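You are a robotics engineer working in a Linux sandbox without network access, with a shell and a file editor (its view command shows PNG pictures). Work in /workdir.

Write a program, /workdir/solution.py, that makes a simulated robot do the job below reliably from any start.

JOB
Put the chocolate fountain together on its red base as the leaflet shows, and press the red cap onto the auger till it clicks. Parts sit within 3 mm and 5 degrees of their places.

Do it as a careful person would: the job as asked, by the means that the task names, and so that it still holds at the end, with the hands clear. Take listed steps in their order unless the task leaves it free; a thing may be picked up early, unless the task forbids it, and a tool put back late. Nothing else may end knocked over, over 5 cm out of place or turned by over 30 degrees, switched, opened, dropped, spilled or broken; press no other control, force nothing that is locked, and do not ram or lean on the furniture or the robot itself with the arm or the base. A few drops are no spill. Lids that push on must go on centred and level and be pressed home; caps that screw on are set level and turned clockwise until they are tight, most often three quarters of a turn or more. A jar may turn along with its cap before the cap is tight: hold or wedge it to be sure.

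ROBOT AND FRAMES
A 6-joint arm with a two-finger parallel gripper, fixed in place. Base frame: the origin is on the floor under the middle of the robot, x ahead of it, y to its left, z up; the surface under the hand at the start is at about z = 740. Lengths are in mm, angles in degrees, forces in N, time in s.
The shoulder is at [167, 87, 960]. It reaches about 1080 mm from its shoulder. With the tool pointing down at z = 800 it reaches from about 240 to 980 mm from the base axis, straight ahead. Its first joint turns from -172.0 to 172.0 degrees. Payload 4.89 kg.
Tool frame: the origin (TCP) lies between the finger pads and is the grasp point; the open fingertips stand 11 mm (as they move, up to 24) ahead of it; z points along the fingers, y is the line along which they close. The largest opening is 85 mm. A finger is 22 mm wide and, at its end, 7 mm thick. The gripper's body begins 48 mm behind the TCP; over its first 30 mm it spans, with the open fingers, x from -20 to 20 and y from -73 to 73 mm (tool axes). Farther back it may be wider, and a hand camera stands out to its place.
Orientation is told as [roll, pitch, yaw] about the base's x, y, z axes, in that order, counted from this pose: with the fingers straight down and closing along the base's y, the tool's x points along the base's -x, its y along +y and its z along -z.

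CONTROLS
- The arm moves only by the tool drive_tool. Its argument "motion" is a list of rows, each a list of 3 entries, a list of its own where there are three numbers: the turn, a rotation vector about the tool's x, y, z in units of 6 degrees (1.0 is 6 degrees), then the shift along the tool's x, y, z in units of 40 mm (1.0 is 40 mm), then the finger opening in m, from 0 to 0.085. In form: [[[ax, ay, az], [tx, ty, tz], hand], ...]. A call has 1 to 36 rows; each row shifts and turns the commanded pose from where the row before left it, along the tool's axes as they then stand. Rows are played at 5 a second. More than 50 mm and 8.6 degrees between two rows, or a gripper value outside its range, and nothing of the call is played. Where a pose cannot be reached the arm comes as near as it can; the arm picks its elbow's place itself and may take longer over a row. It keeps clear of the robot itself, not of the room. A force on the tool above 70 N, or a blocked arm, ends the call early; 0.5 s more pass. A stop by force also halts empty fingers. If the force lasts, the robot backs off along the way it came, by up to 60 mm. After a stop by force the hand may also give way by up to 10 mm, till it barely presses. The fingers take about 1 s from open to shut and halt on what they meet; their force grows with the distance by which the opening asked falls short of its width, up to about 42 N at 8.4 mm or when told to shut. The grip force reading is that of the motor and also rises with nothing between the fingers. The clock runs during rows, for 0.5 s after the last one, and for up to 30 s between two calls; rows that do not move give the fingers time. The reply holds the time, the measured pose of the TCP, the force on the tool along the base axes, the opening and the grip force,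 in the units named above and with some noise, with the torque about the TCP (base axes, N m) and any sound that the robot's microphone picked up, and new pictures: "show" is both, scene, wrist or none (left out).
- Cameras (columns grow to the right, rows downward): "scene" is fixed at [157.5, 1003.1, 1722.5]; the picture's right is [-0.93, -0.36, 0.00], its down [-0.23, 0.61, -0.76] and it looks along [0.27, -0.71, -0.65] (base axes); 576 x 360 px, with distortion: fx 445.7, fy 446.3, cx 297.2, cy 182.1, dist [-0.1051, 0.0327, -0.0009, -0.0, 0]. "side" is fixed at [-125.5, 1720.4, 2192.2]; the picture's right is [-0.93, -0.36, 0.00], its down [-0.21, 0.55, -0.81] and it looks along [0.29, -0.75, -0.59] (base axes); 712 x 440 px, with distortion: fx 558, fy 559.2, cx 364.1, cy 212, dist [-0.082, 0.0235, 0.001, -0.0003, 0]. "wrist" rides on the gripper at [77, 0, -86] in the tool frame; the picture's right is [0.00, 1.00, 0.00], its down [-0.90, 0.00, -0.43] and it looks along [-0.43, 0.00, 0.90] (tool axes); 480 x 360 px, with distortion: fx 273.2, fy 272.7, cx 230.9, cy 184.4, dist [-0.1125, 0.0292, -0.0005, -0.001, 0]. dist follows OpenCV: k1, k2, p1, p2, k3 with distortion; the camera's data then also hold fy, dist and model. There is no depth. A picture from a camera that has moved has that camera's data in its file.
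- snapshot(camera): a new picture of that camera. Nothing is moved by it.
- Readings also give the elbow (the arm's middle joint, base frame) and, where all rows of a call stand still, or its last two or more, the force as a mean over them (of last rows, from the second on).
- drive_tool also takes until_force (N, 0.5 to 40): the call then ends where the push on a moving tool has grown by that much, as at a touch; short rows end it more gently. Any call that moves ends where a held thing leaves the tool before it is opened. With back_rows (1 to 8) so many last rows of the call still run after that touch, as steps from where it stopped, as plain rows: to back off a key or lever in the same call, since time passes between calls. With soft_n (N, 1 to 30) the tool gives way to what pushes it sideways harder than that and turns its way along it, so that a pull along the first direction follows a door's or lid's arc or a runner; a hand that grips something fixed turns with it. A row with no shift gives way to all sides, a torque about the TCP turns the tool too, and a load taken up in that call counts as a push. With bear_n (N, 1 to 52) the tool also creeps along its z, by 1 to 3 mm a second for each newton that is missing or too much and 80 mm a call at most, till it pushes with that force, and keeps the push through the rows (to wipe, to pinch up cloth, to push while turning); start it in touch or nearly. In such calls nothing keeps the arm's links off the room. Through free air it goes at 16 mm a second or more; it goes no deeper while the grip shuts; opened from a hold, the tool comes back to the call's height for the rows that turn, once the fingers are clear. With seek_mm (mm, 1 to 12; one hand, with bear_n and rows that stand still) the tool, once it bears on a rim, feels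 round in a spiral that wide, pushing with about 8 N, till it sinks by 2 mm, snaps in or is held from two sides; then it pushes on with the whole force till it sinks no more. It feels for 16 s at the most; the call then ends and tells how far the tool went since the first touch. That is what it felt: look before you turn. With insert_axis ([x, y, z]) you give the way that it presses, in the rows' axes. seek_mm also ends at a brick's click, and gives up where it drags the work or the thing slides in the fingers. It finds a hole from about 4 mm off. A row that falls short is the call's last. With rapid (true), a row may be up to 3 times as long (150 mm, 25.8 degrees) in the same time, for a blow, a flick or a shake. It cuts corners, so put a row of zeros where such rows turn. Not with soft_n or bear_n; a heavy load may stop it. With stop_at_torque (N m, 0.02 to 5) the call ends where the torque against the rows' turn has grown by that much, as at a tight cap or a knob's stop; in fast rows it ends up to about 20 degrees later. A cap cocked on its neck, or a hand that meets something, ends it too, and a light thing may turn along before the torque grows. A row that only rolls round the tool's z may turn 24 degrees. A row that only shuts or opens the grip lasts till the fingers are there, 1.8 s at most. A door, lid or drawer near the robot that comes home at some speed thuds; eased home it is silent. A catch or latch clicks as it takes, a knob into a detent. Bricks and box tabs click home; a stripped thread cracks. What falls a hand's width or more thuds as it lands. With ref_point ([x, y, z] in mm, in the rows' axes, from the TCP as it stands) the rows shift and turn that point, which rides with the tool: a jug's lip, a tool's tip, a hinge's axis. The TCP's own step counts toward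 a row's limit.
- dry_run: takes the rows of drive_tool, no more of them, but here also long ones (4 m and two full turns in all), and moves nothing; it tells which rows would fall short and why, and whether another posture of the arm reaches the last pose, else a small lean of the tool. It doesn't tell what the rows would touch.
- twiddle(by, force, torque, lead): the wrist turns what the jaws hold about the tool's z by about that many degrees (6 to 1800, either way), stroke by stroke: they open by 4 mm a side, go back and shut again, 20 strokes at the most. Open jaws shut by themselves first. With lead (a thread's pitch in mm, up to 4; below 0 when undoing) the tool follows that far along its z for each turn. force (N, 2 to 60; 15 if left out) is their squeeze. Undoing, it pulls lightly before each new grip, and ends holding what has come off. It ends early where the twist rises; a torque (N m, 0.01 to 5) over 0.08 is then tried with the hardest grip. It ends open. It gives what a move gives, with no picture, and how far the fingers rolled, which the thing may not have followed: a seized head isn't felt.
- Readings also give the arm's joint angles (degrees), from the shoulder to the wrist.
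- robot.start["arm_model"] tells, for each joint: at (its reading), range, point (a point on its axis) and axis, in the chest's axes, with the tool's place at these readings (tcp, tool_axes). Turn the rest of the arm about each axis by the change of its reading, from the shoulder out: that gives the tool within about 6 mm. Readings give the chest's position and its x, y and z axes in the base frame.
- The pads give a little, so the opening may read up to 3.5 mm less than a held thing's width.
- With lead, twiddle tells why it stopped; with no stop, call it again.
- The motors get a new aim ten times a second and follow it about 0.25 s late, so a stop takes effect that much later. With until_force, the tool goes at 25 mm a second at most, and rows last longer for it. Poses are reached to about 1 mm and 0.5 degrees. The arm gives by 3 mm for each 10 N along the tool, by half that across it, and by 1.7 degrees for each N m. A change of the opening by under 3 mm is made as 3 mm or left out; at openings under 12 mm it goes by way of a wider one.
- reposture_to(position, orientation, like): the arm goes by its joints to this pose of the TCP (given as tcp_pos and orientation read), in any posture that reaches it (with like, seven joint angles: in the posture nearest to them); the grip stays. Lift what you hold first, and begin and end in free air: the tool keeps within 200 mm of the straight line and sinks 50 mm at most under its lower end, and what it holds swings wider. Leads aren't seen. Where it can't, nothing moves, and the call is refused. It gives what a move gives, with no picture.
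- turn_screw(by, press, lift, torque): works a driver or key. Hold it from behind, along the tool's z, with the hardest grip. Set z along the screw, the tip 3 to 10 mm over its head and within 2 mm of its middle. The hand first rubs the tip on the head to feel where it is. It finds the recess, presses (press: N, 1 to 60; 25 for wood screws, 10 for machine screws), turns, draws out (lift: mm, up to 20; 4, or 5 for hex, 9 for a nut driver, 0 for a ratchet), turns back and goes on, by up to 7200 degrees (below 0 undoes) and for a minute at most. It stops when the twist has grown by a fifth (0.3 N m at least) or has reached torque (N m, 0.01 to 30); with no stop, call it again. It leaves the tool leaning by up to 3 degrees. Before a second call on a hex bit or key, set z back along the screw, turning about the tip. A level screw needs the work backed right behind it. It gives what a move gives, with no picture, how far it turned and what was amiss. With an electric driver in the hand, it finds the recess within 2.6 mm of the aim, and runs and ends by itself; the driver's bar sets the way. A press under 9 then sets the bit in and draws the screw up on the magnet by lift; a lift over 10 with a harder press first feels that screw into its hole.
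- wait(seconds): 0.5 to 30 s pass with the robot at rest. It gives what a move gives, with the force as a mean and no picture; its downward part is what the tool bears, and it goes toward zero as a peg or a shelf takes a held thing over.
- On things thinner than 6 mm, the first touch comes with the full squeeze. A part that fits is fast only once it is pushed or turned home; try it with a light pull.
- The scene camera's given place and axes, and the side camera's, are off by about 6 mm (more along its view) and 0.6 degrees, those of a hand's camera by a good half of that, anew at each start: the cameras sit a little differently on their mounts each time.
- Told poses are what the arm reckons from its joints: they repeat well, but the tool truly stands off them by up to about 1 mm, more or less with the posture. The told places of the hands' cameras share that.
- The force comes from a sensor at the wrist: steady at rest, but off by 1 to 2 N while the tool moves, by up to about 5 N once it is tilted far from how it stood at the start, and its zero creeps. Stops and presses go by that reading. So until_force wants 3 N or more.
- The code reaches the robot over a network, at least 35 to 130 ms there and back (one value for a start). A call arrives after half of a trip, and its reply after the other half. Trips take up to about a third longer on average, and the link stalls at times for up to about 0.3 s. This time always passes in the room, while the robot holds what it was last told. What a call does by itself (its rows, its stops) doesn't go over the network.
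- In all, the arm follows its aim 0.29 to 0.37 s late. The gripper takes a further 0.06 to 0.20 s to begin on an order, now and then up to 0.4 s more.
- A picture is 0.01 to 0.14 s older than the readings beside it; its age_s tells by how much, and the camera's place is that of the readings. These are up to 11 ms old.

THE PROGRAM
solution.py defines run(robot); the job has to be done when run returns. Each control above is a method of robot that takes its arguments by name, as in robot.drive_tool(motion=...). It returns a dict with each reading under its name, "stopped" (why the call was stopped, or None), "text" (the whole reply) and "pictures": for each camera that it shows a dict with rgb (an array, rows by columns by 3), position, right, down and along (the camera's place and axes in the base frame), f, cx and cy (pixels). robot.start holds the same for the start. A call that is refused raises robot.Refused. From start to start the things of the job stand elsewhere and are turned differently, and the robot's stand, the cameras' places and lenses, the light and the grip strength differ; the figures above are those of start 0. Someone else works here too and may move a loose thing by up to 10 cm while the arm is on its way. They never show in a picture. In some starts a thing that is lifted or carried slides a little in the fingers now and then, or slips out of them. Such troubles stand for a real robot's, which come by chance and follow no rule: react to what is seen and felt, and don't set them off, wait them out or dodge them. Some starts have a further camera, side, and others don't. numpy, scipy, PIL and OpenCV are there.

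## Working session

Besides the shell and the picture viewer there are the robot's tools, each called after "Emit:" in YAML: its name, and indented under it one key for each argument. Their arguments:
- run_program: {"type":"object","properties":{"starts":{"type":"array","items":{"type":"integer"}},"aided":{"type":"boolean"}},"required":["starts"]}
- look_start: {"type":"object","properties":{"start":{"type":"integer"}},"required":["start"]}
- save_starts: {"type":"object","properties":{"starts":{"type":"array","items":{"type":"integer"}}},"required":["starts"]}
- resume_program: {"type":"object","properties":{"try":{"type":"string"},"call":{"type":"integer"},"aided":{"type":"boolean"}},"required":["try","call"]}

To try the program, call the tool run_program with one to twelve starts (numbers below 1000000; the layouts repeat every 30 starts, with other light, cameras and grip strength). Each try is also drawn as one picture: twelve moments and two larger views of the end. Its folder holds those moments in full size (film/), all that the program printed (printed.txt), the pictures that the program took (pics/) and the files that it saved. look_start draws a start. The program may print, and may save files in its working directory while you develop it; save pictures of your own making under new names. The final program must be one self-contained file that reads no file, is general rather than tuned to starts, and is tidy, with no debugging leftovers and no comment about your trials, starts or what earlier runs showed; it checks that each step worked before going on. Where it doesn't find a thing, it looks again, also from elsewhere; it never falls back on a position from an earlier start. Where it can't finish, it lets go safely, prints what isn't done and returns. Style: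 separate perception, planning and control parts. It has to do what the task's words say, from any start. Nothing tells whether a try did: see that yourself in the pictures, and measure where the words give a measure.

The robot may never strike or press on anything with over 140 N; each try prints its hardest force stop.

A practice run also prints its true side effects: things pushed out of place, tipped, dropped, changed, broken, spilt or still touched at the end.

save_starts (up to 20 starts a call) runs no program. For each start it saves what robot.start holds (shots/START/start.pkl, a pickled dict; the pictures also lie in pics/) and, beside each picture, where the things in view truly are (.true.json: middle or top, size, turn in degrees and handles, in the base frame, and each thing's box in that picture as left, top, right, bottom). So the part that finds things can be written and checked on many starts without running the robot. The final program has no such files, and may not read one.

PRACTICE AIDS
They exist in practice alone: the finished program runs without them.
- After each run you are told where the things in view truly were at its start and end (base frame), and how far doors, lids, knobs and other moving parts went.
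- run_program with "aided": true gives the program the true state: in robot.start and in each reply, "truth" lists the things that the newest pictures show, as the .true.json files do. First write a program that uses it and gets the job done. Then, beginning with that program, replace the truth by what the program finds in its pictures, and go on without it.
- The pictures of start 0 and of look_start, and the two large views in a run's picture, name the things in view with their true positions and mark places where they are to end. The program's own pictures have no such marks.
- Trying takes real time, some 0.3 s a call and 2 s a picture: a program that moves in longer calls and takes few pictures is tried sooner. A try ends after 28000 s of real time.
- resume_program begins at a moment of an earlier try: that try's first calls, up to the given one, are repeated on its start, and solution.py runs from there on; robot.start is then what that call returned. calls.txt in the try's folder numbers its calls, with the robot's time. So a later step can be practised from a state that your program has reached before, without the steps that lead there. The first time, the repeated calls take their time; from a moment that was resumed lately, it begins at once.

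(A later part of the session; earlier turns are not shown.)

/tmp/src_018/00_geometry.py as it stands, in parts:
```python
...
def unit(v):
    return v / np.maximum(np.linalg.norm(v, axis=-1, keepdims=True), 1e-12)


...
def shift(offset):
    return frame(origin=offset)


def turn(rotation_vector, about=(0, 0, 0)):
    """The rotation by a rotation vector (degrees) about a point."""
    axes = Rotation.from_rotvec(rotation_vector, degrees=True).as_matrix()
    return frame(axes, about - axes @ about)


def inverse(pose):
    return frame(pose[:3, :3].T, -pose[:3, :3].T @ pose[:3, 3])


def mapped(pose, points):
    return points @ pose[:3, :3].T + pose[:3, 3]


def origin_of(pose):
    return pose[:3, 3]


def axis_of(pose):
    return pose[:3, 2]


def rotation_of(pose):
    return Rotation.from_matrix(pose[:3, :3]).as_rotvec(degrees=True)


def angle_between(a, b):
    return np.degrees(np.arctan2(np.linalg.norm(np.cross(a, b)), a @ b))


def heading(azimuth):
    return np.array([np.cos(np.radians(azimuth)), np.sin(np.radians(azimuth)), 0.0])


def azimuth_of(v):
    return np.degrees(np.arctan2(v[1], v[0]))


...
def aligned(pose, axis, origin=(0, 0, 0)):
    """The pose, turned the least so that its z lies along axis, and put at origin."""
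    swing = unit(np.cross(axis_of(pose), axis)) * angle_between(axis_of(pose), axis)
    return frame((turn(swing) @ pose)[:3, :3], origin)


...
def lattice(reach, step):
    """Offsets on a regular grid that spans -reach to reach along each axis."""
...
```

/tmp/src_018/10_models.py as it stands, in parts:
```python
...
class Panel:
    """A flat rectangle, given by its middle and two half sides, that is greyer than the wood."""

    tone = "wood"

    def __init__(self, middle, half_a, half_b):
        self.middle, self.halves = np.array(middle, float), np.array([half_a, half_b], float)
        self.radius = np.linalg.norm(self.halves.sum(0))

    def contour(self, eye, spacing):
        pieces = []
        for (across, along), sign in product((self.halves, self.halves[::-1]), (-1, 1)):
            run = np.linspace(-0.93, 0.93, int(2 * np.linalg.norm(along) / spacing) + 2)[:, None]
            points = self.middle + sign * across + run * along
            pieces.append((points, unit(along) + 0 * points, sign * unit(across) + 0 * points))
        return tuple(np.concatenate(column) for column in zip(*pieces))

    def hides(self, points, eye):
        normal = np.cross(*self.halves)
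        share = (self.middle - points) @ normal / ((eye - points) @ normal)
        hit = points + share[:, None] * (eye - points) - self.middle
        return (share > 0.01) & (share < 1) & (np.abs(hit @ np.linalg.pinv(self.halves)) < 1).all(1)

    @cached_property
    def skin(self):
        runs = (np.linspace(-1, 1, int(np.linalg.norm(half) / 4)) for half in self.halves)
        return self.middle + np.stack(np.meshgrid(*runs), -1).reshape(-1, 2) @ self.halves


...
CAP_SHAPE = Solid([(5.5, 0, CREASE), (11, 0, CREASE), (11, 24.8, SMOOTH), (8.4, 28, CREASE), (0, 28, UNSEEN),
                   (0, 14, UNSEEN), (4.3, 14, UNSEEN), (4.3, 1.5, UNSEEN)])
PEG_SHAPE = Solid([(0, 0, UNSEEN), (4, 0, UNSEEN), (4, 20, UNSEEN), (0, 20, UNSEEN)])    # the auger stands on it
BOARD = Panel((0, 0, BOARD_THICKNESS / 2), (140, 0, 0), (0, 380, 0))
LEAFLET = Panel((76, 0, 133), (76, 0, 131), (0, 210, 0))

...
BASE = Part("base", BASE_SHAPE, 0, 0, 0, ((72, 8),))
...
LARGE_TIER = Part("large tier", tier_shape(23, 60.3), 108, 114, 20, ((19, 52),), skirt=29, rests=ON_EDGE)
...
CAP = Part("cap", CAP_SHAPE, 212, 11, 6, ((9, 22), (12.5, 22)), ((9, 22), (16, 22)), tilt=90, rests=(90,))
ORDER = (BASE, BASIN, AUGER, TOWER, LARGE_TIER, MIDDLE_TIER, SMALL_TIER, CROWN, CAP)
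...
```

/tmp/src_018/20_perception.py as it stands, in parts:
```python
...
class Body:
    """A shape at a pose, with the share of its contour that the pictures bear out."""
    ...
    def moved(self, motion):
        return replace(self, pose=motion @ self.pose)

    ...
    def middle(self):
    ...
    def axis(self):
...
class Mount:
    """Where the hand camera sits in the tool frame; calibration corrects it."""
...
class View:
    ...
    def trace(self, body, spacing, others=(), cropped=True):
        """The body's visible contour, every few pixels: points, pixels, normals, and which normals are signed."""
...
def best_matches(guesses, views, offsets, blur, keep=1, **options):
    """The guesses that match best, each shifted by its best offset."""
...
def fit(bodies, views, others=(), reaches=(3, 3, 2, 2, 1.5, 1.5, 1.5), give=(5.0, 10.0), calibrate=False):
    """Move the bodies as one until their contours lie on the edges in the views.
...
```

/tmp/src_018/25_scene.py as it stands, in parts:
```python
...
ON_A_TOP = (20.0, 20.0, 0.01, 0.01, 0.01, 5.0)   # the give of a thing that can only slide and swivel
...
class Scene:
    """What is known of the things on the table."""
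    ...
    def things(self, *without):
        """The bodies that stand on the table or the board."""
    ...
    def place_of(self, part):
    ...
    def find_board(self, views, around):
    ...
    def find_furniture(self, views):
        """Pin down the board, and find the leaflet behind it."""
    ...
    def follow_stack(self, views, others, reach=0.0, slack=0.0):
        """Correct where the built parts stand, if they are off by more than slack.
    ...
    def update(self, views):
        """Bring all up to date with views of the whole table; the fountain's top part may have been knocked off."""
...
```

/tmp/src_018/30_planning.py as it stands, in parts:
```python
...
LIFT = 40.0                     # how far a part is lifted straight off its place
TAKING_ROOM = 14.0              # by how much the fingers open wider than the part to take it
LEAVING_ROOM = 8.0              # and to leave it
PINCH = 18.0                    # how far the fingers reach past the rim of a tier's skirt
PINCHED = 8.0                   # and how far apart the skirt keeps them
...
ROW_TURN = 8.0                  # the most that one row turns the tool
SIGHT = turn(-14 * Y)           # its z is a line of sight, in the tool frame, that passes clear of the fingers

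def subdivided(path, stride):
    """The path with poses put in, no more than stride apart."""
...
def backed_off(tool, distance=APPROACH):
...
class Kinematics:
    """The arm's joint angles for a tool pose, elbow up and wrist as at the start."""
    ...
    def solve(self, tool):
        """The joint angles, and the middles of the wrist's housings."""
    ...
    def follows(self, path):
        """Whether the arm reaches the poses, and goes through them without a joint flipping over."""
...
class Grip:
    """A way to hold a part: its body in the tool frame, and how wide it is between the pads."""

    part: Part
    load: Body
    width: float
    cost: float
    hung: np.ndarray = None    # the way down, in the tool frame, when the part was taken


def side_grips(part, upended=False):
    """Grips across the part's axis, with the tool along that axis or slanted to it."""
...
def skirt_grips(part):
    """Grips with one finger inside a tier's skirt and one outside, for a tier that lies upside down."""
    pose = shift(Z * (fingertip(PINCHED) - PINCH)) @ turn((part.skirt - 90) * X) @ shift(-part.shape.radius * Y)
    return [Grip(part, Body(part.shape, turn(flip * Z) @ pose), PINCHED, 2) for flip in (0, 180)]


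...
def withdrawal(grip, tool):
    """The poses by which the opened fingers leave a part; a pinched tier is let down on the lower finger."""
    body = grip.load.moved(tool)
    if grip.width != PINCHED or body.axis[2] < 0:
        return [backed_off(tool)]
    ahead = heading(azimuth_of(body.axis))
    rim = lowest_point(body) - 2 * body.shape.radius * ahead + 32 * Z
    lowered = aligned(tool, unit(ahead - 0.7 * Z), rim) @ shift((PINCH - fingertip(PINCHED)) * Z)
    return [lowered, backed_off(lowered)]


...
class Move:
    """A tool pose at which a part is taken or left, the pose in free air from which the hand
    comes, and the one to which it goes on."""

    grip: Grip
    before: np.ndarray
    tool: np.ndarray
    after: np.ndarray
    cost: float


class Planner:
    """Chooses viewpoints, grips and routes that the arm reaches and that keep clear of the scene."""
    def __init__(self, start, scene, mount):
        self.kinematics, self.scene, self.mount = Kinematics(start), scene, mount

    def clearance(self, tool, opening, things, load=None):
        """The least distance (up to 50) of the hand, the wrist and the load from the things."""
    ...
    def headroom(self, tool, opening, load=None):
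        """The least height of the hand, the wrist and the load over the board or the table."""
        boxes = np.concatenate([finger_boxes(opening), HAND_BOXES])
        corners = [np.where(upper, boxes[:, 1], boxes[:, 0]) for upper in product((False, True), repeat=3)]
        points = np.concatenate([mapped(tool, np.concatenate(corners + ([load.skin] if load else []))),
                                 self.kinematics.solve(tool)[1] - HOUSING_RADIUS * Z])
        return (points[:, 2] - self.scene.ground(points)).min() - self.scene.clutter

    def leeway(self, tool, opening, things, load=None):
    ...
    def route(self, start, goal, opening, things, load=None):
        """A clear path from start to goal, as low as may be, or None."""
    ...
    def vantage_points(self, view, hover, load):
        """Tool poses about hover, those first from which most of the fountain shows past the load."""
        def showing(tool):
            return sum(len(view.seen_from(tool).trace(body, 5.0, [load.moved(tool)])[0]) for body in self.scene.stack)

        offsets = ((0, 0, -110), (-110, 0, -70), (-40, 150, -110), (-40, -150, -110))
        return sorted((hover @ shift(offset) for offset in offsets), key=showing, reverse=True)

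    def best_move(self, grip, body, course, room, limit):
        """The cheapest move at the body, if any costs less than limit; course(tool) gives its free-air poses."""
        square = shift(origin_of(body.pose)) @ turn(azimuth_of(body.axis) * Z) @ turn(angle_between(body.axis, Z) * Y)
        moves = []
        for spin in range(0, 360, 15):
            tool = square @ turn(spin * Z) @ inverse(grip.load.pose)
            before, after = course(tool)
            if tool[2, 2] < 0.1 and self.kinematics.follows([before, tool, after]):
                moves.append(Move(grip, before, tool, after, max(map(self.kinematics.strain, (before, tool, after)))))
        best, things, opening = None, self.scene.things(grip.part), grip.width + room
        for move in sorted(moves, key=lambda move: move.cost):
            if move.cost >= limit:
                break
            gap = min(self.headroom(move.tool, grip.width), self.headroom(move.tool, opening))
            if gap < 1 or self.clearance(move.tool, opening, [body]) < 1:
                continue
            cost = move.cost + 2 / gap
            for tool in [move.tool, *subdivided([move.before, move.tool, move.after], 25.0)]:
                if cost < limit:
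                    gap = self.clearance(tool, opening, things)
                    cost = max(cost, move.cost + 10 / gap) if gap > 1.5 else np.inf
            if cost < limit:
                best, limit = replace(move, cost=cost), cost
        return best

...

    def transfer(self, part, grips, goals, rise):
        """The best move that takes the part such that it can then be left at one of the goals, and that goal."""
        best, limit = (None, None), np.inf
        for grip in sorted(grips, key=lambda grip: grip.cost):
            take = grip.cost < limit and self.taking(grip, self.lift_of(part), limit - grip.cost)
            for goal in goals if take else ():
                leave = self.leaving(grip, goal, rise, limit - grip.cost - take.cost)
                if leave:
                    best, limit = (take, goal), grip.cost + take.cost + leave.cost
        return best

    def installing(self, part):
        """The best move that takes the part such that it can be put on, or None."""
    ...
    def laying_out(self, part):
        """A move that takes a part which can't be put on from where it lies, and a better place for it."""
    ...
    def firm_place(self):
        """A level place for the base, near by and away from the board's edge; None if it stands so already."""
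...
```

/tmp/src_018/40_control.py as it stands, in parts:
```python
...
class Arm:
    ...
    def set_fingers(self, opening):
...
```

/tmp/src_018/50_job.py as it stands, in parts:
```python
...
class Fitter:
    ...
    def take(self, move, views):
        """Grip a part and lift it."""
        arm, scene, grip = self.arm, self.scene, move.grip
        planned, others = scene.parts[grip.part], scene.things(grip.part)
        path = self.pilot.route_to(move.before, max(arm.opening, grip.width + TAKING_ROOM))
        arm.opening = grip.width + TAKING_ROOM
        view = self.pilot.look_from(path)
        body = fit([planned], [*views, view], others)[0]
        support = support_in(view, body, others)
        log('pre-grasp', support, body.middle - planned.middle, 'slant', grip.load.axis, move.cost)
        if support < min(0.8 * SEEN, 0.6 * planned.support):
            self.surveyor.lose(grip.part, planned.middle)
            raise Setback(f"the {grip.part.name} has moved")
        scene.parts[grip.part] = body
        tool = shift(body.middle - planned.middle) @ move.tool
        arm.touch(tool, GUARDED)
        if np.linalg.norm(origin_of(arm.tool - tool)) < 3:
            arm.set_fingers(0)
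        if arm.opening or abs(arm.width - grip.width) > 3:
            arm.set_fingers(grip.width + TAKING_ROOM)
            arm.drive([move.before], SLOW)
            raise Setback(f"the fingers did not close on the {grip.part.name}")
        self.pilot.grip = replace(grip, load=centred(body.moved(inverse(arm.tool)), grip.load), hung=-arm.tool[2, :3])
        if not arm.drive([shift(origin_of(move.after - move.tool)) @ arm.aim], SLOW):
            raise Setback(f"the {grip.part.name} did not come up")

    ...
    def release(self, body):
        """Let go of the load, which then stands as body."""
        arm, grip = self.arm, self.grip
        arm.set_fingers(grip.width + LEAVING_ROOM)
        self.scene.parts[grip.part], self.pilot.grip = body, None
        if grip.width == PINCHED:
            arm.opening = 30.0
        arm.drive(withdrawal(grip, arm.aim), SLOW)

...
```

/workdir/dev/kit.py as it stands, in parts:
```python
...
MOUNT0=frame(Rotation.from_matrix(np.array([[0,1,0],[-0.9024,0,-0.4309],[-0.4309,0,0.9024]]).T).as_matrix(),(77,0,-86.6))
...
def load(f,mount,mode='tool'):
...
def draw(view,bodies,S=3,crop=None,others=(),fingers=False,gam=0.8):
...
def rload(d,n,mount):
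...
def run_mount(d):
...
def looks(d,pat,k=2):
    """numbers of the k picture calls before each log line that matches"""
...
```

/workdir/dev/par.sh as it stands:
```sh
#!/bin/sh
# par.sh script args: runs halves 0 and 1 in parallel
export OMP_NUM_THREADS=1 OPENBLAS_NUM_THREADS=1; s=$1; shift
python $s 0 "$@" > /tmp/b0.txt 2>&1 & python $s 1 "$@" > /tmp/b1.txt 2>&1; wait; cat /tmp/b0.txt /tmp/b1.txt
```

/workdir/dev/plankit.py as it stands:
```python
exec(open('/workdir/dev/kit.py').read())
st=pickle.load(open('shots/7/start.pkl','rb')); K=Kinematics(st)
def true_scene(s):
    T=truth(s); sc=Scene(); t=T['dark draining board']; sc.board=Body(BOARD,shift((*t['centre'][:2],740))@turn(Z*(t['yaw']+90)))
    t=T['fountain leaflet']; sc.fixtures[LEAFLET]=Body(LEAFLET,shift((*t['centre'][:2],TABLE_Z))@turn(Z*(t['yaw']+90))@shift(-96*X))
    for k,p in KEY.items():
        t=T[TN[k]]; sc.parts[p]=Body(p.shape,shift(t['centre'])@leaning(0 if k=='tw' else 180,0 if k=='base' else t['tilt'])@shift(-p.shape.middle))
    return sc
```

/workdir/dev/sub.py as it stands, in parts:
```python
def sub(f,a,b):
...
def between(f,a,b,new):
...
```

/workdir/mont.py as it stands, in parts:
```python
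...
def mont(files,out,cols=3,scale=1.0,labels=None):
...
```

View /workdir/v/a.png

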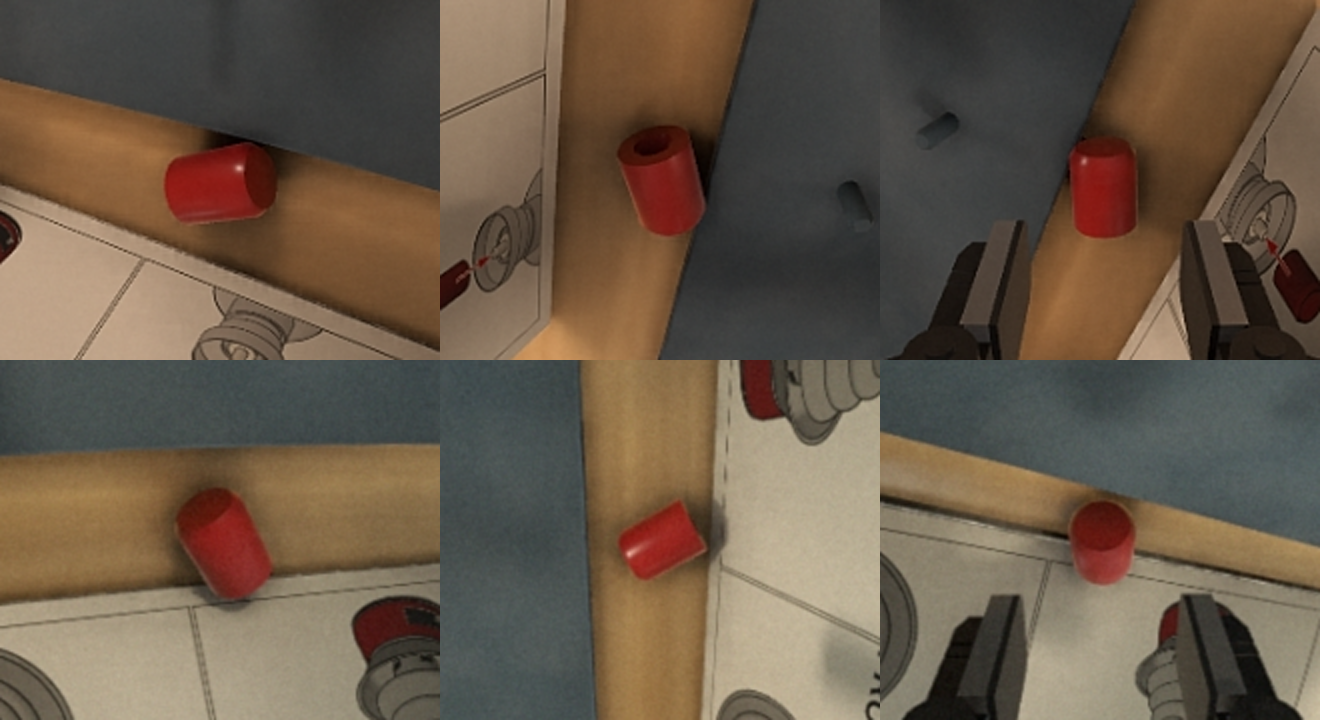

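```bash
cd /workdir && cat > /tmp/a.py <<'E'
exec(open('/workdir/dev/plankit.py').read())
def log(*a): print(*a)
d='018_start379'; m=run_mount(d); v=rload(d,79,m)
sc=true_scene(19); sc.clutter=0; st=pickle.load(open('shots/19/start.pkl','rb')); P=Planner(st,sc,m)
for q in ORDER[1:4]: sc.parts[q]=sc.place_of(q); sc.built.append(q)
grip=[g for g in side_grips(LARGE_TIER) if np.allclose(g.load.axis,[0.707,0,-0.707],atol=0.01)][0]
hover=v.tool; held=grip.load.moved(hover)
print(sc.follow_stack([v],[held],slack=1.8))
for t in P.vantage_points(v,hover,grip.load):
    print(origin_of(t),P.kinematics.solve(t)[0],P.kinematics.follows([t]),P.leeway(t,52,sc.things(LARGE_TIER),grip.load),P.route(hover,t,52,sc.things(LARGE_TIER),grip.load) is not None)
print(P.kinematics.limits.T)
cv2.imwrite('v/a.png',draw(v,sc.stack,2,others=[held]))
E
python /tmp/a.py; grep -A3 '#79 ' runs/018_start379/log.txt | cut -c1-200; grep -A3 '#101 ' runs/018_start379/log.txt | cut -c1-200;  grep -h -A3 'load' runs/018_start*/log.txt | grep -E '^  stack' | awk '{print $2}' | sort -n | head -30 | tr '\n' ' '
```

```text
  stack 0.33629473654392983 [0.18 0.52 0.02]
True
[742.28 153.8  996.62] [ 3.52 70.58  0.   25.83 95.32 -5.44] False [ 50.   206.11] False
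[ 750.44    2.43 1074.21] [ -6.63  65.46   0.    21.85 102.4  -12.8 ] False [ 50.   283.71] False
[ 692.53  296.79 1074.58] [13.47 65.56  0.   20.59 88.29  1.61] False [ 50.   284.08] False
[ 693.74  144.12 1102.68] [ 3.05 62.53  0.   17.81 95.65 -5.78] False [ 50.   312.18] False
[[-165.  -90.   16.   24.   20. -169.]
 [ 165.  107.  156.  253.  160.  169.]]
   #79 268.3 19  [617.4, 129.2, 1024.9] [0.1, 45.0, 11.2] F [-0.4, 1.3, -0.7] w 52.0  
  slid/swung 0.65 0.72
  slid 0.65
load [0. 0. 0.] 0.0
   #101 335.4 19  [616.0, 129.1, 1025.2] [0.2, 44.2, 16.0] F [-1.5, 1.4, -0.3] w 52.4  
  slid/swung 0.42 0.71
load [-0.07  0.55 -2.03] 0.4
  stack 0.28 [0.13 0.14 0.01]
0.1 0.1 0.18 0.18 0.21 0.22 0.23 0.24 0.26 0.26 0.27 0.27 0.28 0.28 0.28 0.29 0.29 0.29 0.29 0.29 0.3 0.32 0.33 0.34 0.36 0.38 0.38 0.38 0.39 0.39 
```

View /workdir/v/a.png

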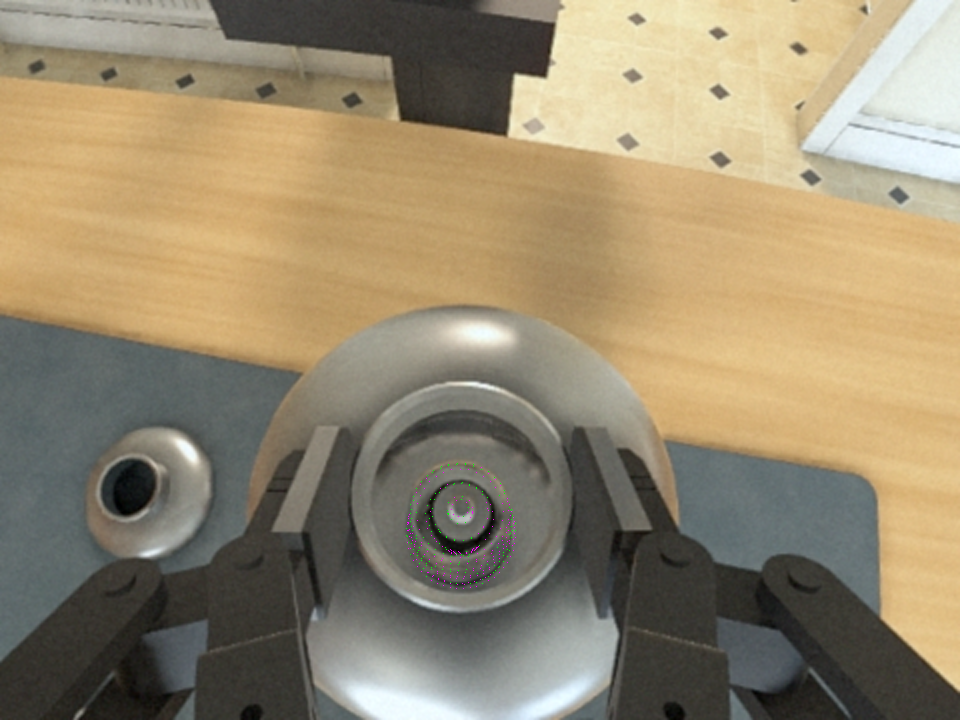

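```bash
cd /workdir && cat > dev/t_furn.py <<'E'
exec(open('/workdir/dev/kit.py').read())
for d in sorted(glob.glob('/workdir/runs/01[68]_start*'))[int(sys.argv[1])::2]:
    d=d.split('/')[-1]; ns=looks(d,'search base',6)[0][0]; m=run_mount(d)
    V=[rload(d,n,m) for n in ns]; T={}
    for v in V: T.update(v.truth)
    sc=Scene(); sc.find_board(V,np.array(T['dark draining board']['centre'])); sc.find_furniture(V)
    t=T['fountain leaflet']; L=sc.fixtures[LEAFLET]; tb=T['dark draining board']
    out=[d,'board',sc.board.middle[:2]-tb['centre'][:2],'leaflet',mapped(inverse(L.pose),np.array(t['centre'])),'%.1f'%(azimuth_of(L.pose[:3,0])-90-t['yaw']),'%.2f'%L.support]
    C=[rload(d,n,m) for n in looks(d,'inspect cap',2)[0][0]]
    L2=fit([L],C,[],reaches=(5,4,3,2),give=(3,3,0.01,0.01,0.01,0.5))[0]
    print(*out,'close',mapped(inverse(L2.pose),np.array(t['centre'])),'%.2f'%L2.support,flush=True)
E
dev/par.sh dev/t_furn.py
```

```text
016_start331 board [-0.33  0.97] leaflet [ 96.35  -1.16 132.98] 0.5 0.40 close [ 95.12  -3.87 132.98] 0.58
016_start336 board [0.51 1.98] leaflet [ 95.31   1.06 133.03] -0.5 0.38 close [ 92.43   4.06 133.03] 0.51
016_start345 board [-0.73 -0.89] leaflet [ 96.28 -11.36 132.99] 0.2 0.31 close [ 91.55 -13.73 132.99] 0.59
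016_start354 board [-0.14 -1.02] leaflet [ 96.02   1.04 132.99] 0.4 0.35 close [ 94.61   2.45 132.99] 0.66
016_start356 board [-0.2   0.18] leaflet [ 96.71   0.81 133.  ] 0.3 0.24 close [ 96.17  -4.99 133.  ] 0.48
018_start360 board [-0.56 -0.47] leaflet [ 95.1  -59.06 133.01] -0.1 0.42 close [ 93.7  -57.63 133.01] 0.26
018_start368 board [0.49 0.8 ] leaflet [ 95.83   0.43 132.98] 0.1 0.61 close [ 94.88   1.97 132.98] 0.62
018_start371 board [ 0.03 -0.5 ] leaflet [ 95.21  -0.55 133.  ] 0.3 0.31 close [ 94.82   6.82 133.  ] 0.37
018_start377 board [-0.08 -1.48] leaflet [ 95.96   3.01 133.02] -0.1 0.61 close [ 96.16   6.78 133.02] 0.39
018_start382 board [ 0.14 -0.41] leaflet [ 96.72  -0.91 133.01] -0.1 0.39 close [ 97.12   0.66 133.01] 0.56
016_start335 board [-0.66  0.92] leaflet [ 96.23   1.44 133.03] -0.1 0.40 close [ 95.66   2.2  133.03] 0.61
016_start344 board [0.19 2.2 ] leaflet [ 97.95   1.63 133.01] -0.3 0.39 close [ 96.3   -1.72 133.01] 0.52
016_start351 board [0.36 1.88] leaflet [ 95.69 -87.53 133.02] -0.9 0.20 close [ 97.12 -87.6  133.02] 0.39
016_start355 board [ 0.14 -0.24] leaflet [ 96.25   0.24 132.99] 0.0 0.35 close [ 95.37   5.11 132.99] 0.58
016_start357 board [ 0.21 -0.02] leaflet [ 94.92   1.16 133.01] 0.4 0.42 close [ 94.16  -4.33 133.01] 0.72
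018_start362 board [0.44 0.12] leaflet [ 95.65   1.91 133.  ] -0.0 0.37 close [ 95.11   3.13 133.  ] 0.58
018_start370 board [-0.79  1.23] leaflet [ 96.13   0.06 133.02] 0.3 0.43 close [ 92.72   2.19 133.02] 0.32
018_start373 board [0.48 0.48] leaflet [ 94.76  -1.16 133.  ] -0.4 0.47 close [ 93.62  -0.81 133.  ] 0.49
018_start379 board [ 0.42 -0.31] leaflet [ 95.28   3.42 132.99] -0.0 0.55 close [ 96.09   3.85 132.99] 0.51
018_start383 board [-0.18  1.5 ] leaflet [ 95.96   0.36 133.  ] -0.7 0.33 close [ 94.72   3.33 133.  ] 0.51
```

```bash
cd /workdir && cat > /tmp/a.py <<'E'
exec(open('/workdir/dev/kit.py').read())
ims=[]
for d in ('018_start360','016_start351','016_start356'):
    ns=looks(d,'search base',6)[0][0]; m=run_mount(d)
    V=[rload(d,n,m) for n in ns]; T={}
    for v in V: T.update(v.truth)
    sc=Scene(); sc.find_board(V,np.array(T['dark draining board']['centre'])); sc.find_furniture(V)
    L=sc.fixtures[LEAFLET]
    for v in [rload(d,1,m)]+V[3:]:
        im=v.rgb[:,:,::-1].copy()
        for u in v.trace(L,3.0)[1]: cv2.circle(im,tuple(np.round(u).astype(int)),1,(255,0,255),-1)
        ims.append(im)
mont(ims,'v/a.png',4,0.75)
E
python /tmp/a.py
```

```text
(no output)
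```

View /workdir/v/a.png

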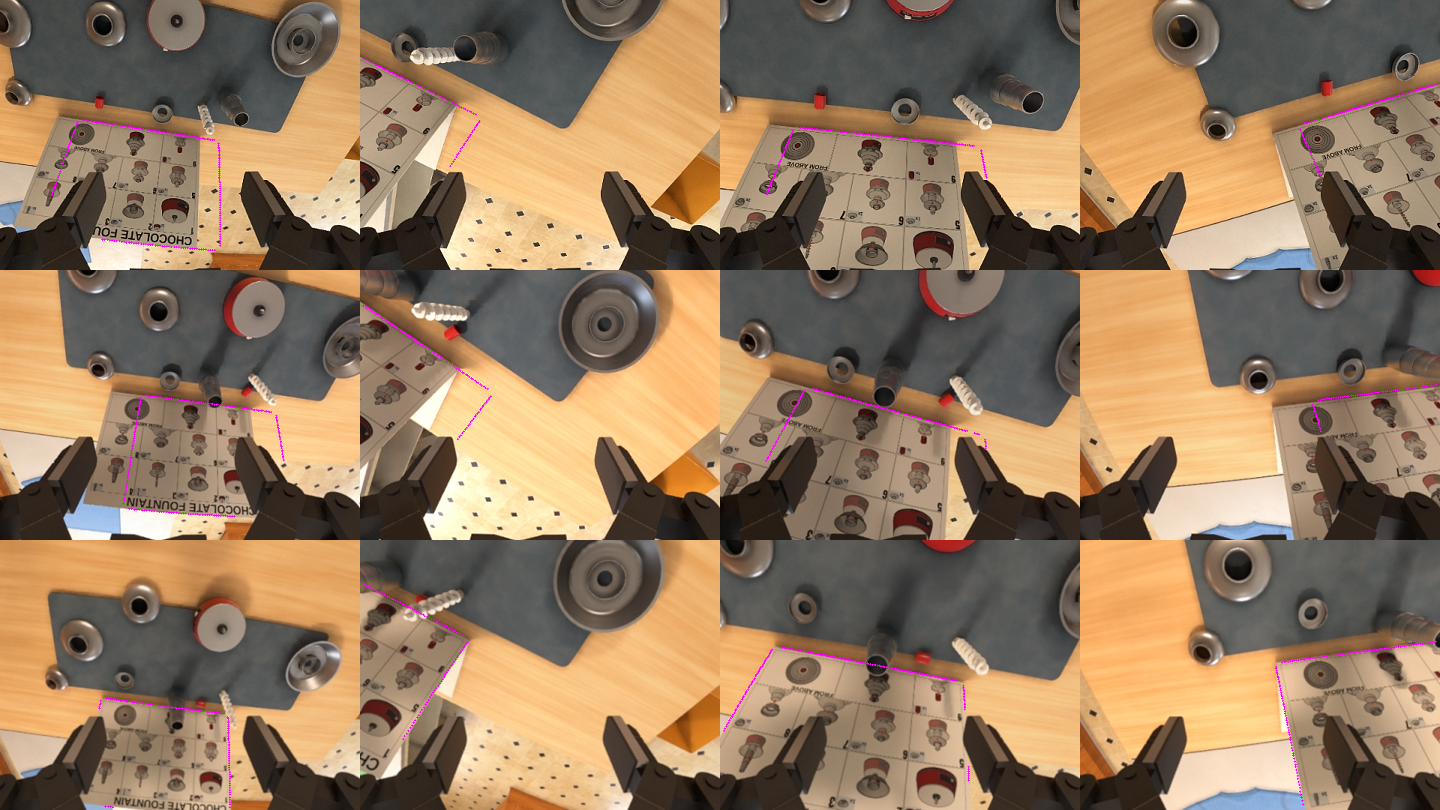

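```bash
cd /workdir && cat > dev/t_furn.py <<'E'
exec(open('/workdir/dev/kit.py').read())
class P2(Panel):
    tone='colour'
    def contour(self,eye,sp):
        p,t,b=super().contour(eye,sp); return p,t,0*b
class P3(P2): tone='wood'
L2=P2((76,0,133),(76,0,131),(0,210,0)); L3=P3((76,0,133),(76,0,131),(0,210,0))
R=[]
for d in sorted(glob.glob('/workdir/runs/01[3568]_start*'))[int(sys.argv[1])::2]:
    d=d.split('/')[-1]
    try: ns=looks(d,'search base',6)[0][0]; m=run_mount(d)
    except Exception: continue
    V=[rload(d,n,m) for n in ns]; T={}
    for v in V: T.update(v.truth)
    sc=Scene(); sc.find_board(V,np.array(T['dark draining board']['centre'])); t=T['fountain leaflet']
    out=[d]
    for shape,W in ((LEAFLET,V),(L2,V),(L2,V+[rload(d,1,m)]),(L3,V)):
        behind = sc.board.pose @ shift(200 * X)
        guesses = [Body(shape, behind @ turn(yaw * Z)) for yaw in range(-12, 13, 3)]
        rough = best_matches(guesses, W, lattice((40, 250, 0), 5.0), 2.5, spacing=10)
        L = fit(rough, W, [], reaches=(5, 4, 3, 2), give=ON_A_TOP)[0]
        e=mapped(inverse(L.pose),np.array(t['centre']))
        out.append('| %.2f %.2f %4.1f %5.1f'%(rough[0].support,L.support,e[0]-96,e[1])+(' BAD' if abs(e[1])>12 or abs(e[0]-96)>4 else '    '))
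    print(*out,flush=True)
E
dev/par.sh dev/t_furn.py
```

```text
013_start0 | 0.55 0.45 -1.7   2.0     | 0.88 0.52 -2.1   0.9     | 0.89 0.53 -1.4   0.6     | 0.67 0.49 -1.6   1.7    
013_start11 | 0.48 0.38 -0.7   1.3     | 0.70 0.38 -5.2  -2.1 BAD | 0.70 0.33 -5.1  -2.2 BAD | 0.51 0.43 -0.8   0.6    
013_start16 | 0.56 0.50  0.0   0.9     | 0.83 0.69 -0.7   0.8     | 0.82 0.67 -0.7   0.8     | 0.62 0.54  0.0   0.6    
013_start19 | 0.66 0.49 -0.1   1.7     | 0.84 0.53 -0.5  -0.3     | 0.85 0.53 -0.1  -0.2     | 0.71 0.50  0.1   1.0    
013_start22 | 0.65 0.50 -0.6   2.2     | 0.84 0.59 -1.3   0.7     | 0.84 0.64 -1.2   0.9     | 0.68 0.51 -0.6   0.7    
013_start7 | 0.61 0.34 -1.3  -0.7     | 0.88 0.44 -4.1  -3.4 BAD | 0.88 0.45 -1.6  -2.1     | 0.67 0.39 -1.2  -0.4    
015_start301 | 0.56 0.46  0.7   0.9     | 0.80 0.58 -0.2   0.7     | 0.78 0.59 -0.2   0.3     | 0.57 0.48  0.7   1.1    
015_start304 | 0.43 0.23 -0.2 -58.2 BAD | 0.67 0.44 -0.6   2.0     | 0.70 0.48 -0.5   1.9     | 0.49 0.33 -0.1   2.1    
015_start306 | 0.53 0.47  0.5 -11.4     | 0.84 0.64 -0.3  -0.9     | 0.84 0.63 -0.3  -1.2     | 0.67 0.57  0.5  -1.2    
015_start314 | 0.71 0.55  0.6   0.7     | 0.89 0.65 -0.2   1.0     | 0.90 0.64 -0.0   0.8     | 0.74 0.58  0.6   0.8    
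015_start320 | 0.55 0.32  1.1   0.1     | 0.85 0.50  0.6  -1.8     | 0.86 0.51  1.0  -1.4     | 0.62 0.36  1.7  -0.8    
015_start328 | 0.57 0.52 -0.6   0.2     | 0.78 0.54 -1.0   0.3     | 0.77 0.54 -1.1  -0.0     | 0.62 0.55 -0.6   0.2    
016_start331 | 0.60 0.40  0.4  -1.2     | 0.83 0.46 -0.3  -4.1     | 0.82 0.49 -0.3  -3.8     | 0.65 0.46  0.4  -0.7    
016_start336 | 0.52 0.38 -0.7   1.1     | 0.86 0.54 -1.3   0.3     | 0.87 0.60 -1.3   0.2     | 0.66 0.46 -0.6   0.4    
016_start345 | 0.46 0.30  0.3 -11.1     | 0.83 0.51 -0.4  -1.6     | 0.84 0.54 -0.3  -1.5     | 0.62 0.41  0.5  -1.1    
016_start354 | 0.58 0.35  0.0   1.0     | 0.78 0.45 -0.3   0.7     | 0.80 0.47 -0.1   0.4     | 0.61 0.37  0.2   0.7    
016_start356 | 0.40 0.24  0.7   0.8     | 0.72 0.41 -0.2  -1.1     | 0.72 0.42  0.9  -0.7     | 0.48 0.29  1.8  -0.4    
018_start360 | 0.55 0.42 -0.9 -59.1 BAD | 0.90 0.58 -1.3   0.9     | 0.91 0.58 -1.0   0.8     | 0.70 0.52 -0.8   1.4    
018_start368 | 0.71 0.61 -0.2   0.4     | 0.88 0.67 -0.7   0.5     | 0.87 0.66 -0.7   0.2     | 0.73 0.63 -0.2   0.3    
018_start371 | 0.49 0.31 -0.8  -0.6     | 0.73 0.38 -2.3   0.7     | 0.73 0.39 -2.4   0.6     | 0.53 0.35 -0.8  -0.5    
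018_start377 | 0.74 0.61 -0.0   3.0     | 0.91 0.70 -0.4   1.6     | 0.91 0.69 -0.3   1.6     | 0.79 0.62 -0.0   1.6    
018_start382 | 0.61 0.39  0.7  -0.9     | 0.85 0.53  0.2  -1.8     | 0.85 0.57  0.4  -1.7     | 0.66 0.42  0.7  -1.3    
013_start10 | 0.49 0.44  0.3  -0.0     | 0.61 0.60 -0.6  -0.4     | 0.64 0.59 -0.5  -0.4     | 0.48 0.47  0.3  -0.1    
013_start12 | 0.57 0.33 -0.4   2.1     | 0.89 0.44 -1.0   0.5     | 0.90 0.50 -1.2   0.5     | 0.65 0.35 -0.3   1.6    
013_start17 | 0.67 0.58  0.8  -0.2     | 0.89 0.67 -0.2   0.6     | 0.90 0.63  0.0   0.5     | 0.69 0.58  0.8  -0.2    
013_start2 | 0.62 0.50 -0.5  -0.9     | 0.81 0.52 -0.9   0.9     | 0.81 0.54 -0.9   0.5     | 0.67 0.51 -0.4  -0.0    
013_start23 | 0.49 0.45 -0.0   0.7     | 0.66 0.56 -0.9  -0.1     | 0.69 0.53 -0.7  -0.2     | 0.50 0.47 -0.0   0.5    
013_start8 | 0.67 0.42 -0.5   1.3     | 0.88 0.51 -1.5   0.8     | 0.87 0.52 -1.4   0.3     | 0.71 0.43 -0.4   0.5    
015_start303 | 0.59 0.42 -1.2  -0.3     | 0.86 0.54 -1.7  -1.2     | 0.86 0.58 -1.6  -1.2     | 0.63 0.44 -1.1  -1.4    
015_start305 | 0.59 0.52  0.2  -0.2     | 0.83 0.61 -0.0   0.8     | 0.84 0.62  0.0   0.2     | 0.69 0.56  0.2  -0.0    
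015_start309 | 0.55 0.42 -0.1 -69.3 BAD | 0.88 0.65 -0.6   1.0     | 0.88 0.66 -0.6   1.4     | 0.71 0.55 -0.1   1.0    
015_start318 | 0.63 0.53 -0.9   0.1     | 0.87 0.65 -1.3   0.0     | 0.87 0.67 -1.3   0.1     | 0.70 0.57 -0.9   0.2    
015_start324 | 0.55 0.55  0.1   2.1     | 0.81 0.65 -0.3   2.5     | 0.83 0.63 -0.2   2.1     | 0.64 0.58  0.1   2.2    
015_start329 | 0.57 0.47 -0.5   3.5     | 0.86 0.57 -1.1   0.5     | 0.87 0.60 -1.2   0.5     | 0.60 0.47 -0.5   0.8    
016_start335 | 0.45 0.40  0.2   1.5     | 0.81 0.59 -0.6   1.4     | 0.83 0.62 -0.5   1.4     | 0.56 0.45  0.3   0.9    
016_start344 | 0.62 0.39  2.0   1.6     | 0.87 0.49  0.9   2.0     | 0.87 0.53  1.4   1.9     | 0.68 0.41  1.9   1.7    
016_start351 | 0.41 0.20 -0.3 -87.5 BAD | 0.86 0.46  1.4   1.5     | 0.87 0.49 -1.1   2.5     | 0.57 0.30 -0.3   1.7    
016_start355 | 0.58 0.35  0.3   0.2     | 0.83 0.45 -0.1  -2.8     | 0.84 0.47 -0.1  -2.6     | 0.68 0.38  0.6  -1.6    
016_start357 | 0.52 0.42 -1.1   1.1     | 0.88 0.57 -1.6  -0.5     | 0.89 0.56 -1.3  -0.3     | 0.58 0.46 -1.1   0.6    
018_start362 | 0.61 0.37 -0.3   1.8     | 0.81 0.43 -0.7   2.5     | 0.80 0.49 -0.8   2.3     | 0.64 0.40 -0.3   2.1    
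018_start370 | 0.45 0.43  0.1   0.1     | 0.65 0.62 -0.6  -0.1     | 0.67 0.61 -0.4  -0.0     | 0.46 0.47  0.1   0.1    
018_start373 | 0.54 0.46 -1.2  -1.2     | 0.82 0.56 -2.0  -2.8     | 0.81 0.59 -2.0  -2.8     | 0.67 0.51 -1.1  -2.3    
018_start379 | 0.68 0.55 -0.7   3.4     | 0.84 0.60 -1.4   1.1     | 0.85 0.61 -1.4   0.7     | 0.69 0.54 -0.7   3.1    
018_start383 | 0.45 0.33 -0.0   0.3     | 0.63 0.45 -0.8   0.6     | 0.68 0.48 -0.1   0.2     | 0.47 0.36  0.0   0.1    
```

```bash
cd /workdir && cat > /tmp/e.py <<'E'
exec(open('/workdir/dev/sub.py').read())
# leaflet
sub('10_models.py','''    """A flat rectangle, given by its middle and two half sides, that is greyer than the wood."""

    tone = "wood"

    def __init__(self, middle, half_a, half_b):
        self.middle, self.halves = np.array(middle, float), np.array([half_a, half_b], float)
        self.radius = np.linalg.norm(self.halves.sum(0))
''','''    """A flat rectangle, given by its middle and two half sides; framed if wood is seen all round it."""

    tone = "wood"

    def __init__(self, middle, half_a, half_b, framed):
        self.middle, self.halves = np.array(middle, float), np.array([half_a, half_b], float)
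        self.radius, self.framed = np.linalg.norm(self.halves.sum(0)), framed
''')
sub('10_models.py','sign * unit(across) + 0 * points))','self.framed * sign * unit(across) + 0 * points))')
sub('10_models.py','(0, 380, 0))','(0, 380, 0), framed=True)')
sub('10_models.py','(0, 210, 0))','(0, 210, 0), framed=False)')
sub('25_scene.py','''2.5, spacing=10)
        leaflet = fit(rough, views, self.things(LEAFLET), reaches=(5, 4, 3, 2), give=ON_A_TOP)[0]
        if leaflet.support > 0.2:
            self.fixtures[LEAFLET] = leaflet
''','''2.5, tone="colour", spacing=10)
        if rough[0].support > 0.35:
            self.fixtures[LEAFLET] = fit(rough, views, self.things(LEAFLET), reaches=(5, 4, 3, 2), give=ON_A_TOP)[0]
''')
# pinch flag
sub('30_planning.py','''    cost: float
    hung: np.ndarray''','''    cost: float
    by_skirt: bool = False
    hung: np.ndarray''')
sub('30_planning.py','PINCHED, 2) for flip','PINCHED, 2, by_skirt=True) for flip')
sub('30_planning.py','if grip.width != PINCHED or body.axis[2] < 0:','if not grip.by_skirt or body.axis[2] < 0:')
sub('50_job.py','if grip.width == PINCHED:','if grip.by_skirt:')
# headroom
sub('30_planning.py','''        corners = [np.where(upper, boxes[:, 1], boxes[:, 0]) for upper in product((False, True), repeat=3)]
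        points = np.concatenate([mapped(tool, np.concatenate(corners + ([load.skin] if load else []))),
''','''        edges = (boxes[:, :1] + BOX_EDGES * (boxes[:, 1:] - boxes[:, :1])).reshape(-1, 3)
        points = np.concatenate([mapped(tool, np.concatenate([edges, load.skin]) if load else edges),
''')
sub('30_planning.py','''SIGHT = turn''','''BOX_EDGES = np.array(list(product((0, 1), (0, 1), np.linspace(0, 1, 16))))    # points along a box's upright edges
SIGHT = turn''')
# vantage points
sub('30_planning.py','''        offsets = ((0, 0, -110), (-110, 0, -70), (-40, 150, -110), (-40, -150, -110))
        return sorted((hover @ shift(offset) for offset in offsets), key=showing, reverse=True)
''','''        tools = [shift(aside * heading(azimuth) + up * Z) @ hover
                 for aside, up in ((110, 20), (140, 100)) for azimuth in range(0, 360, 45)]
        return sorted((tool for tool in tools if self.kinematics.follows([tool])), key=showing, reverse=True)
''')
# rooms and blocked moves
sub('30_planning.py','''TAKING_ROOM = 14.0              # by how much the fingers open wider than the part to take it
LEAVING_ROOM = 8.0              # and to leave it
''','''AMPLE_ROOM = 14.0               # by how much the fingers open wider than a part to take it
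SCANT_ROOM = 8.0                # and to leave it, or to take it in a tight place
''')
sub('30_planning.py','''    grip: Grip
    before: np.ndarray''','''    grip: Grip
    opening: float
    before: np.ndarray''')
sub('30_planning.py','''self.mount = Kinematics(start), scene, mount
''','''self.mount = Kinematics(start), scene, mount
        self.failed = []    # tool poses at which a part could not be gripped
''')
between('30_planning.py','''    def best_move(''','''    def transfer(''','''    def failures_at(self, tool):
        offs = (inverse(tool) @ failed for failed in self.failed)
        return sum(np.linalg.norm(origin_of(off)) < 3.5 and np.linalg.norm(rotation_of(off)) < 8 for off in offs)

    def best_move(self, grip, body, course, rooms, limit):
        """The cheapest move at the body, if any costs less than limit; course(tool) gives its free-air poses."""
        square = shift(origin_of(body.pose)) @ turn(azimuth_of(body.axis) * Z) @ turn(angle_between(body.axis, Z) * Y)
        moves = []
        for spin in range(0, 360, 15):
            tool = square @ turn(spin * Z) @ inverse(grip.load.pose)
            before, after = course(tool)
            if tool[2, 2] < 0.1 and self.kinematics.follows([before, tool, after]):
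                cost = max(map(self.kinematics.strain, (before, tool, after))) + 5 * self.failures_at(tool)
                moves += [Move(grip, grip.width + room, before, tool, after, cost + rank) for rank, room in enumerate(rooms)]
        best, things = None, self.scene.things(grip.part)
        for move in sorted(moves, key=lambda move: move.cost):
            if move.cost >= limit:
                break
            gap = min(self.headroom(move.tool, grip.width), self.headroom(move.tool, move.opening))
            if gap < 1 or self.clearance(move.tool, move.opening, [body]) < 1:
                continue
            cost = move.cost + 2 / gap
            for tool in [move.tool, *subdivided([move.before, move.tool, move.after], 25.0)]:
                if cost < limit:
                    gap = self.clearance(tool, move.opening, things)
                    cost = max(cost, move.cost + 10 / gap) if gap > 1.5 else np.inf
            if cost < limit:
                best, limit = replace(move, cost=cost), cost
        return best

    def taking(self, grip, lift, limit=np.inf):
        return self.best_move(grip, self.scene.parts[grip.part], lambda tool: (backed_off(tool), shift(lift) @ tool),
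                              (AMPLE_ROOM, SCANT_ROOM), limit)

    def leaving(self, grip, goal, rise, limit=np.inf):
        return self.best_move(grip, goal, lambda tool: (shift(rise) @ tool, withdrawal(grip, tool)[-1]),
                              (SCANT_ROOM,), limit)

''')
sub('50_job.py','''max(arm.opening, grip.width + TAKING_ROOM))
        arm.opening = grip.width + TAKING_ROOM
''','''max(arm.opening, move.opening))
        arm.opening = move.opening
''')
sub('50_job.py','''            arm.set_fingers(grip.width + TAKING_ROOM)
''','''            self.planner.failed.append(tool)
            arm.set_fingers(move.opening)
''')
sub('50_job.py','grip.width + LEAVING_ROOM','grip.width + SCANT_ROOM')
E
python /tmp/e.py && ./build.sh dev/debug.py && python dev/lint.py && cat > /tmp/a.py <<'E'
exec(open('/workdir/dev/plankit.py').read())
for s,c,ax in ((17,(759.24,131.69,751.1),(-0.36,0.93,0.0)),(19,(823.57,8.73,751.33),(-0.87,-0.49,0.0)),(2,(893,-128,751),heading(156+90)),(2,(893,-128,751),heading(156-90)),(10,(764,-98,751),heading(63+90)),(10,(764,-98,751),heading(63-90)),(11,(931,216,751),heading(14+90)),(11,(931,216,751),heading(14-90)),(22,(848,22,751),heading(15+90)),(22,(848,22,751),heading(15-90)))[int(sys.argv[1])::2]:
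    sc=true_scene(s); sc.clutter=0; st=pickle.load(open(f'shots/{s}/start.pkl','rb')); P=Planner(st,sc,Mount(MOUNT0.copy()))
    g=P.firm_place()
    if g: sc.parts[BASE]=g
    for q in ORDER[1:-1]: sc.parts[q]=sc.place_of(q); sc.built.append(q)
    sc.parts[CAP]=Body(CAP_SHAPE,aligned(np.eye(4),unit(np.array(ax)),c)@shift(-14*Z))
    for k in range(2):
        t0=time.time(); m=P.installing(CAP); how='direct'
        if not m: m,g=P.laying_out(CAP); how='layout'
        print(s,how,m and ('open %.0f cost %.1f+%.1f slant %.0f'%(m.opening,m.cost,m.grip.cost,angle_between(m.grip.load.axis,-Z)),axis_of(m.tool),'clear %.1f head %.1f'%tuple(P.leeway(m.tool,m.opening,sc.things(CAP)))),'%.0fs'%(time.time()-t0),flush=True)
        if m: P.failed.append(m.tool)
E
dev/par.sh /tmp/a.py
```

```text
missing attrs set()
unused set()
long lines [1866, 1872]
17 direct ('open 30 cost 5.3+4.8 slant 90', array([-0.24, -0.09, -0.97]), 'clear 2.6 head 2.9') 1s
17 direct ('open 30 cost 10.3+4.8 slant 90', array([-0.24, -0.09, -0.97]), 'clear 2.6 head 2.9') 1s
2 direct ('open 30 cost 5.3+4.8 slant 90', array([ 0.24, -0.11, -0.97]), 'clear 2.6 head 2.8') 1s
2 direct ('open 30 cost 5.5+5.0 slant 90', array([ 0.24, -0.11, -0.97]), 'clear 2.6 head 2.8') 1s
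10 direct ('open 36 cost 1.9+4.8 slant 90', array([-0.12, -0.23, -0.97]), 'clear 5.5 head 2.6') 1s
10 direct ('open 36 cost 6.9+4.8 slant 90', array([-0.12, -0.23, -0.97]), 'clear 5.5 head 2.6') 1s
11 layout ('open 42 cost 2.2+1.7 slant 90', array([ 0.49,  0.12, -0.87]), 'clear 4.6 head 4.2') 2s
11 layout ('open 42 cost 1.7+3.0 slant 90', array([ 0.25,  0.06, -0.97]), 'clear 5.9 head 4.6') 3s
22 direct ('open 36 cost 1.4+4.8 slant 90', array([-0.25, -0.07, -0.97]), 'clear 9.8 head 2.6') 1s
22 direct ('open 36 cost 6.4+4.8 slant 90', array([-0.25, -0.07, -0.97]), 'clear 9.8 head 2.6') 1s
19 direct ('open 30 cost 2.2+2.9 slant 55', array([ 0.5 ,  0.28, -0.82]), 'clear 11.9 head 2.3') 1s
19 direct ('open 30 cost 2.1+3.3 slant 65', array([ 0.37,  0.21, -0.91]), 'clear 10.9 head 2.3') 1s
2 layout ('open 42 cost 2.9+1.7 slant 90', array([ 0.46, -0.2 , -0.87]), 'clear 3.5 head 4.2') 2s
2 layout ('open 42 cost 2.8+2.3 slant 90', array([ 0., -0., -1.]), 'clear 3.6 head 5.5') 3s
10 direct ('open 36 cost 0.6+4.0 slant 65', array([-0.38,  0.19, -0.91]), 'clear 18.1 head 4.6') 1s
10 direct ('open 36 cost 0.6+4.4 slant 75', array([-0.23,  0.12, -0.97]), 'clear 18.0 head 6.3') 1s
11 layout ('open 42 cost 2.2+1.7 slant 90', array([ 0.49,  0.12, -0.87]), 'clear 4.6 head 4.2') 2s
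11 layout ('open 42 cost 1.7+3.0 slant 90', array([ 0.25,  0.06, -0.97]), 'clear 5.9 head 4.6') 3s
22 direct ('open 30 cost 2.4+3.6 slant 55', array([-0.15,  0.55, -0.82]), 'clear 10.5 head 2.7') 1s
22 direct ('open 30 cost 2.1+4.0 slant 65', array([-0.11,  0.41, -0.91]), 'clear 12.8 head 4.1') 1s
```

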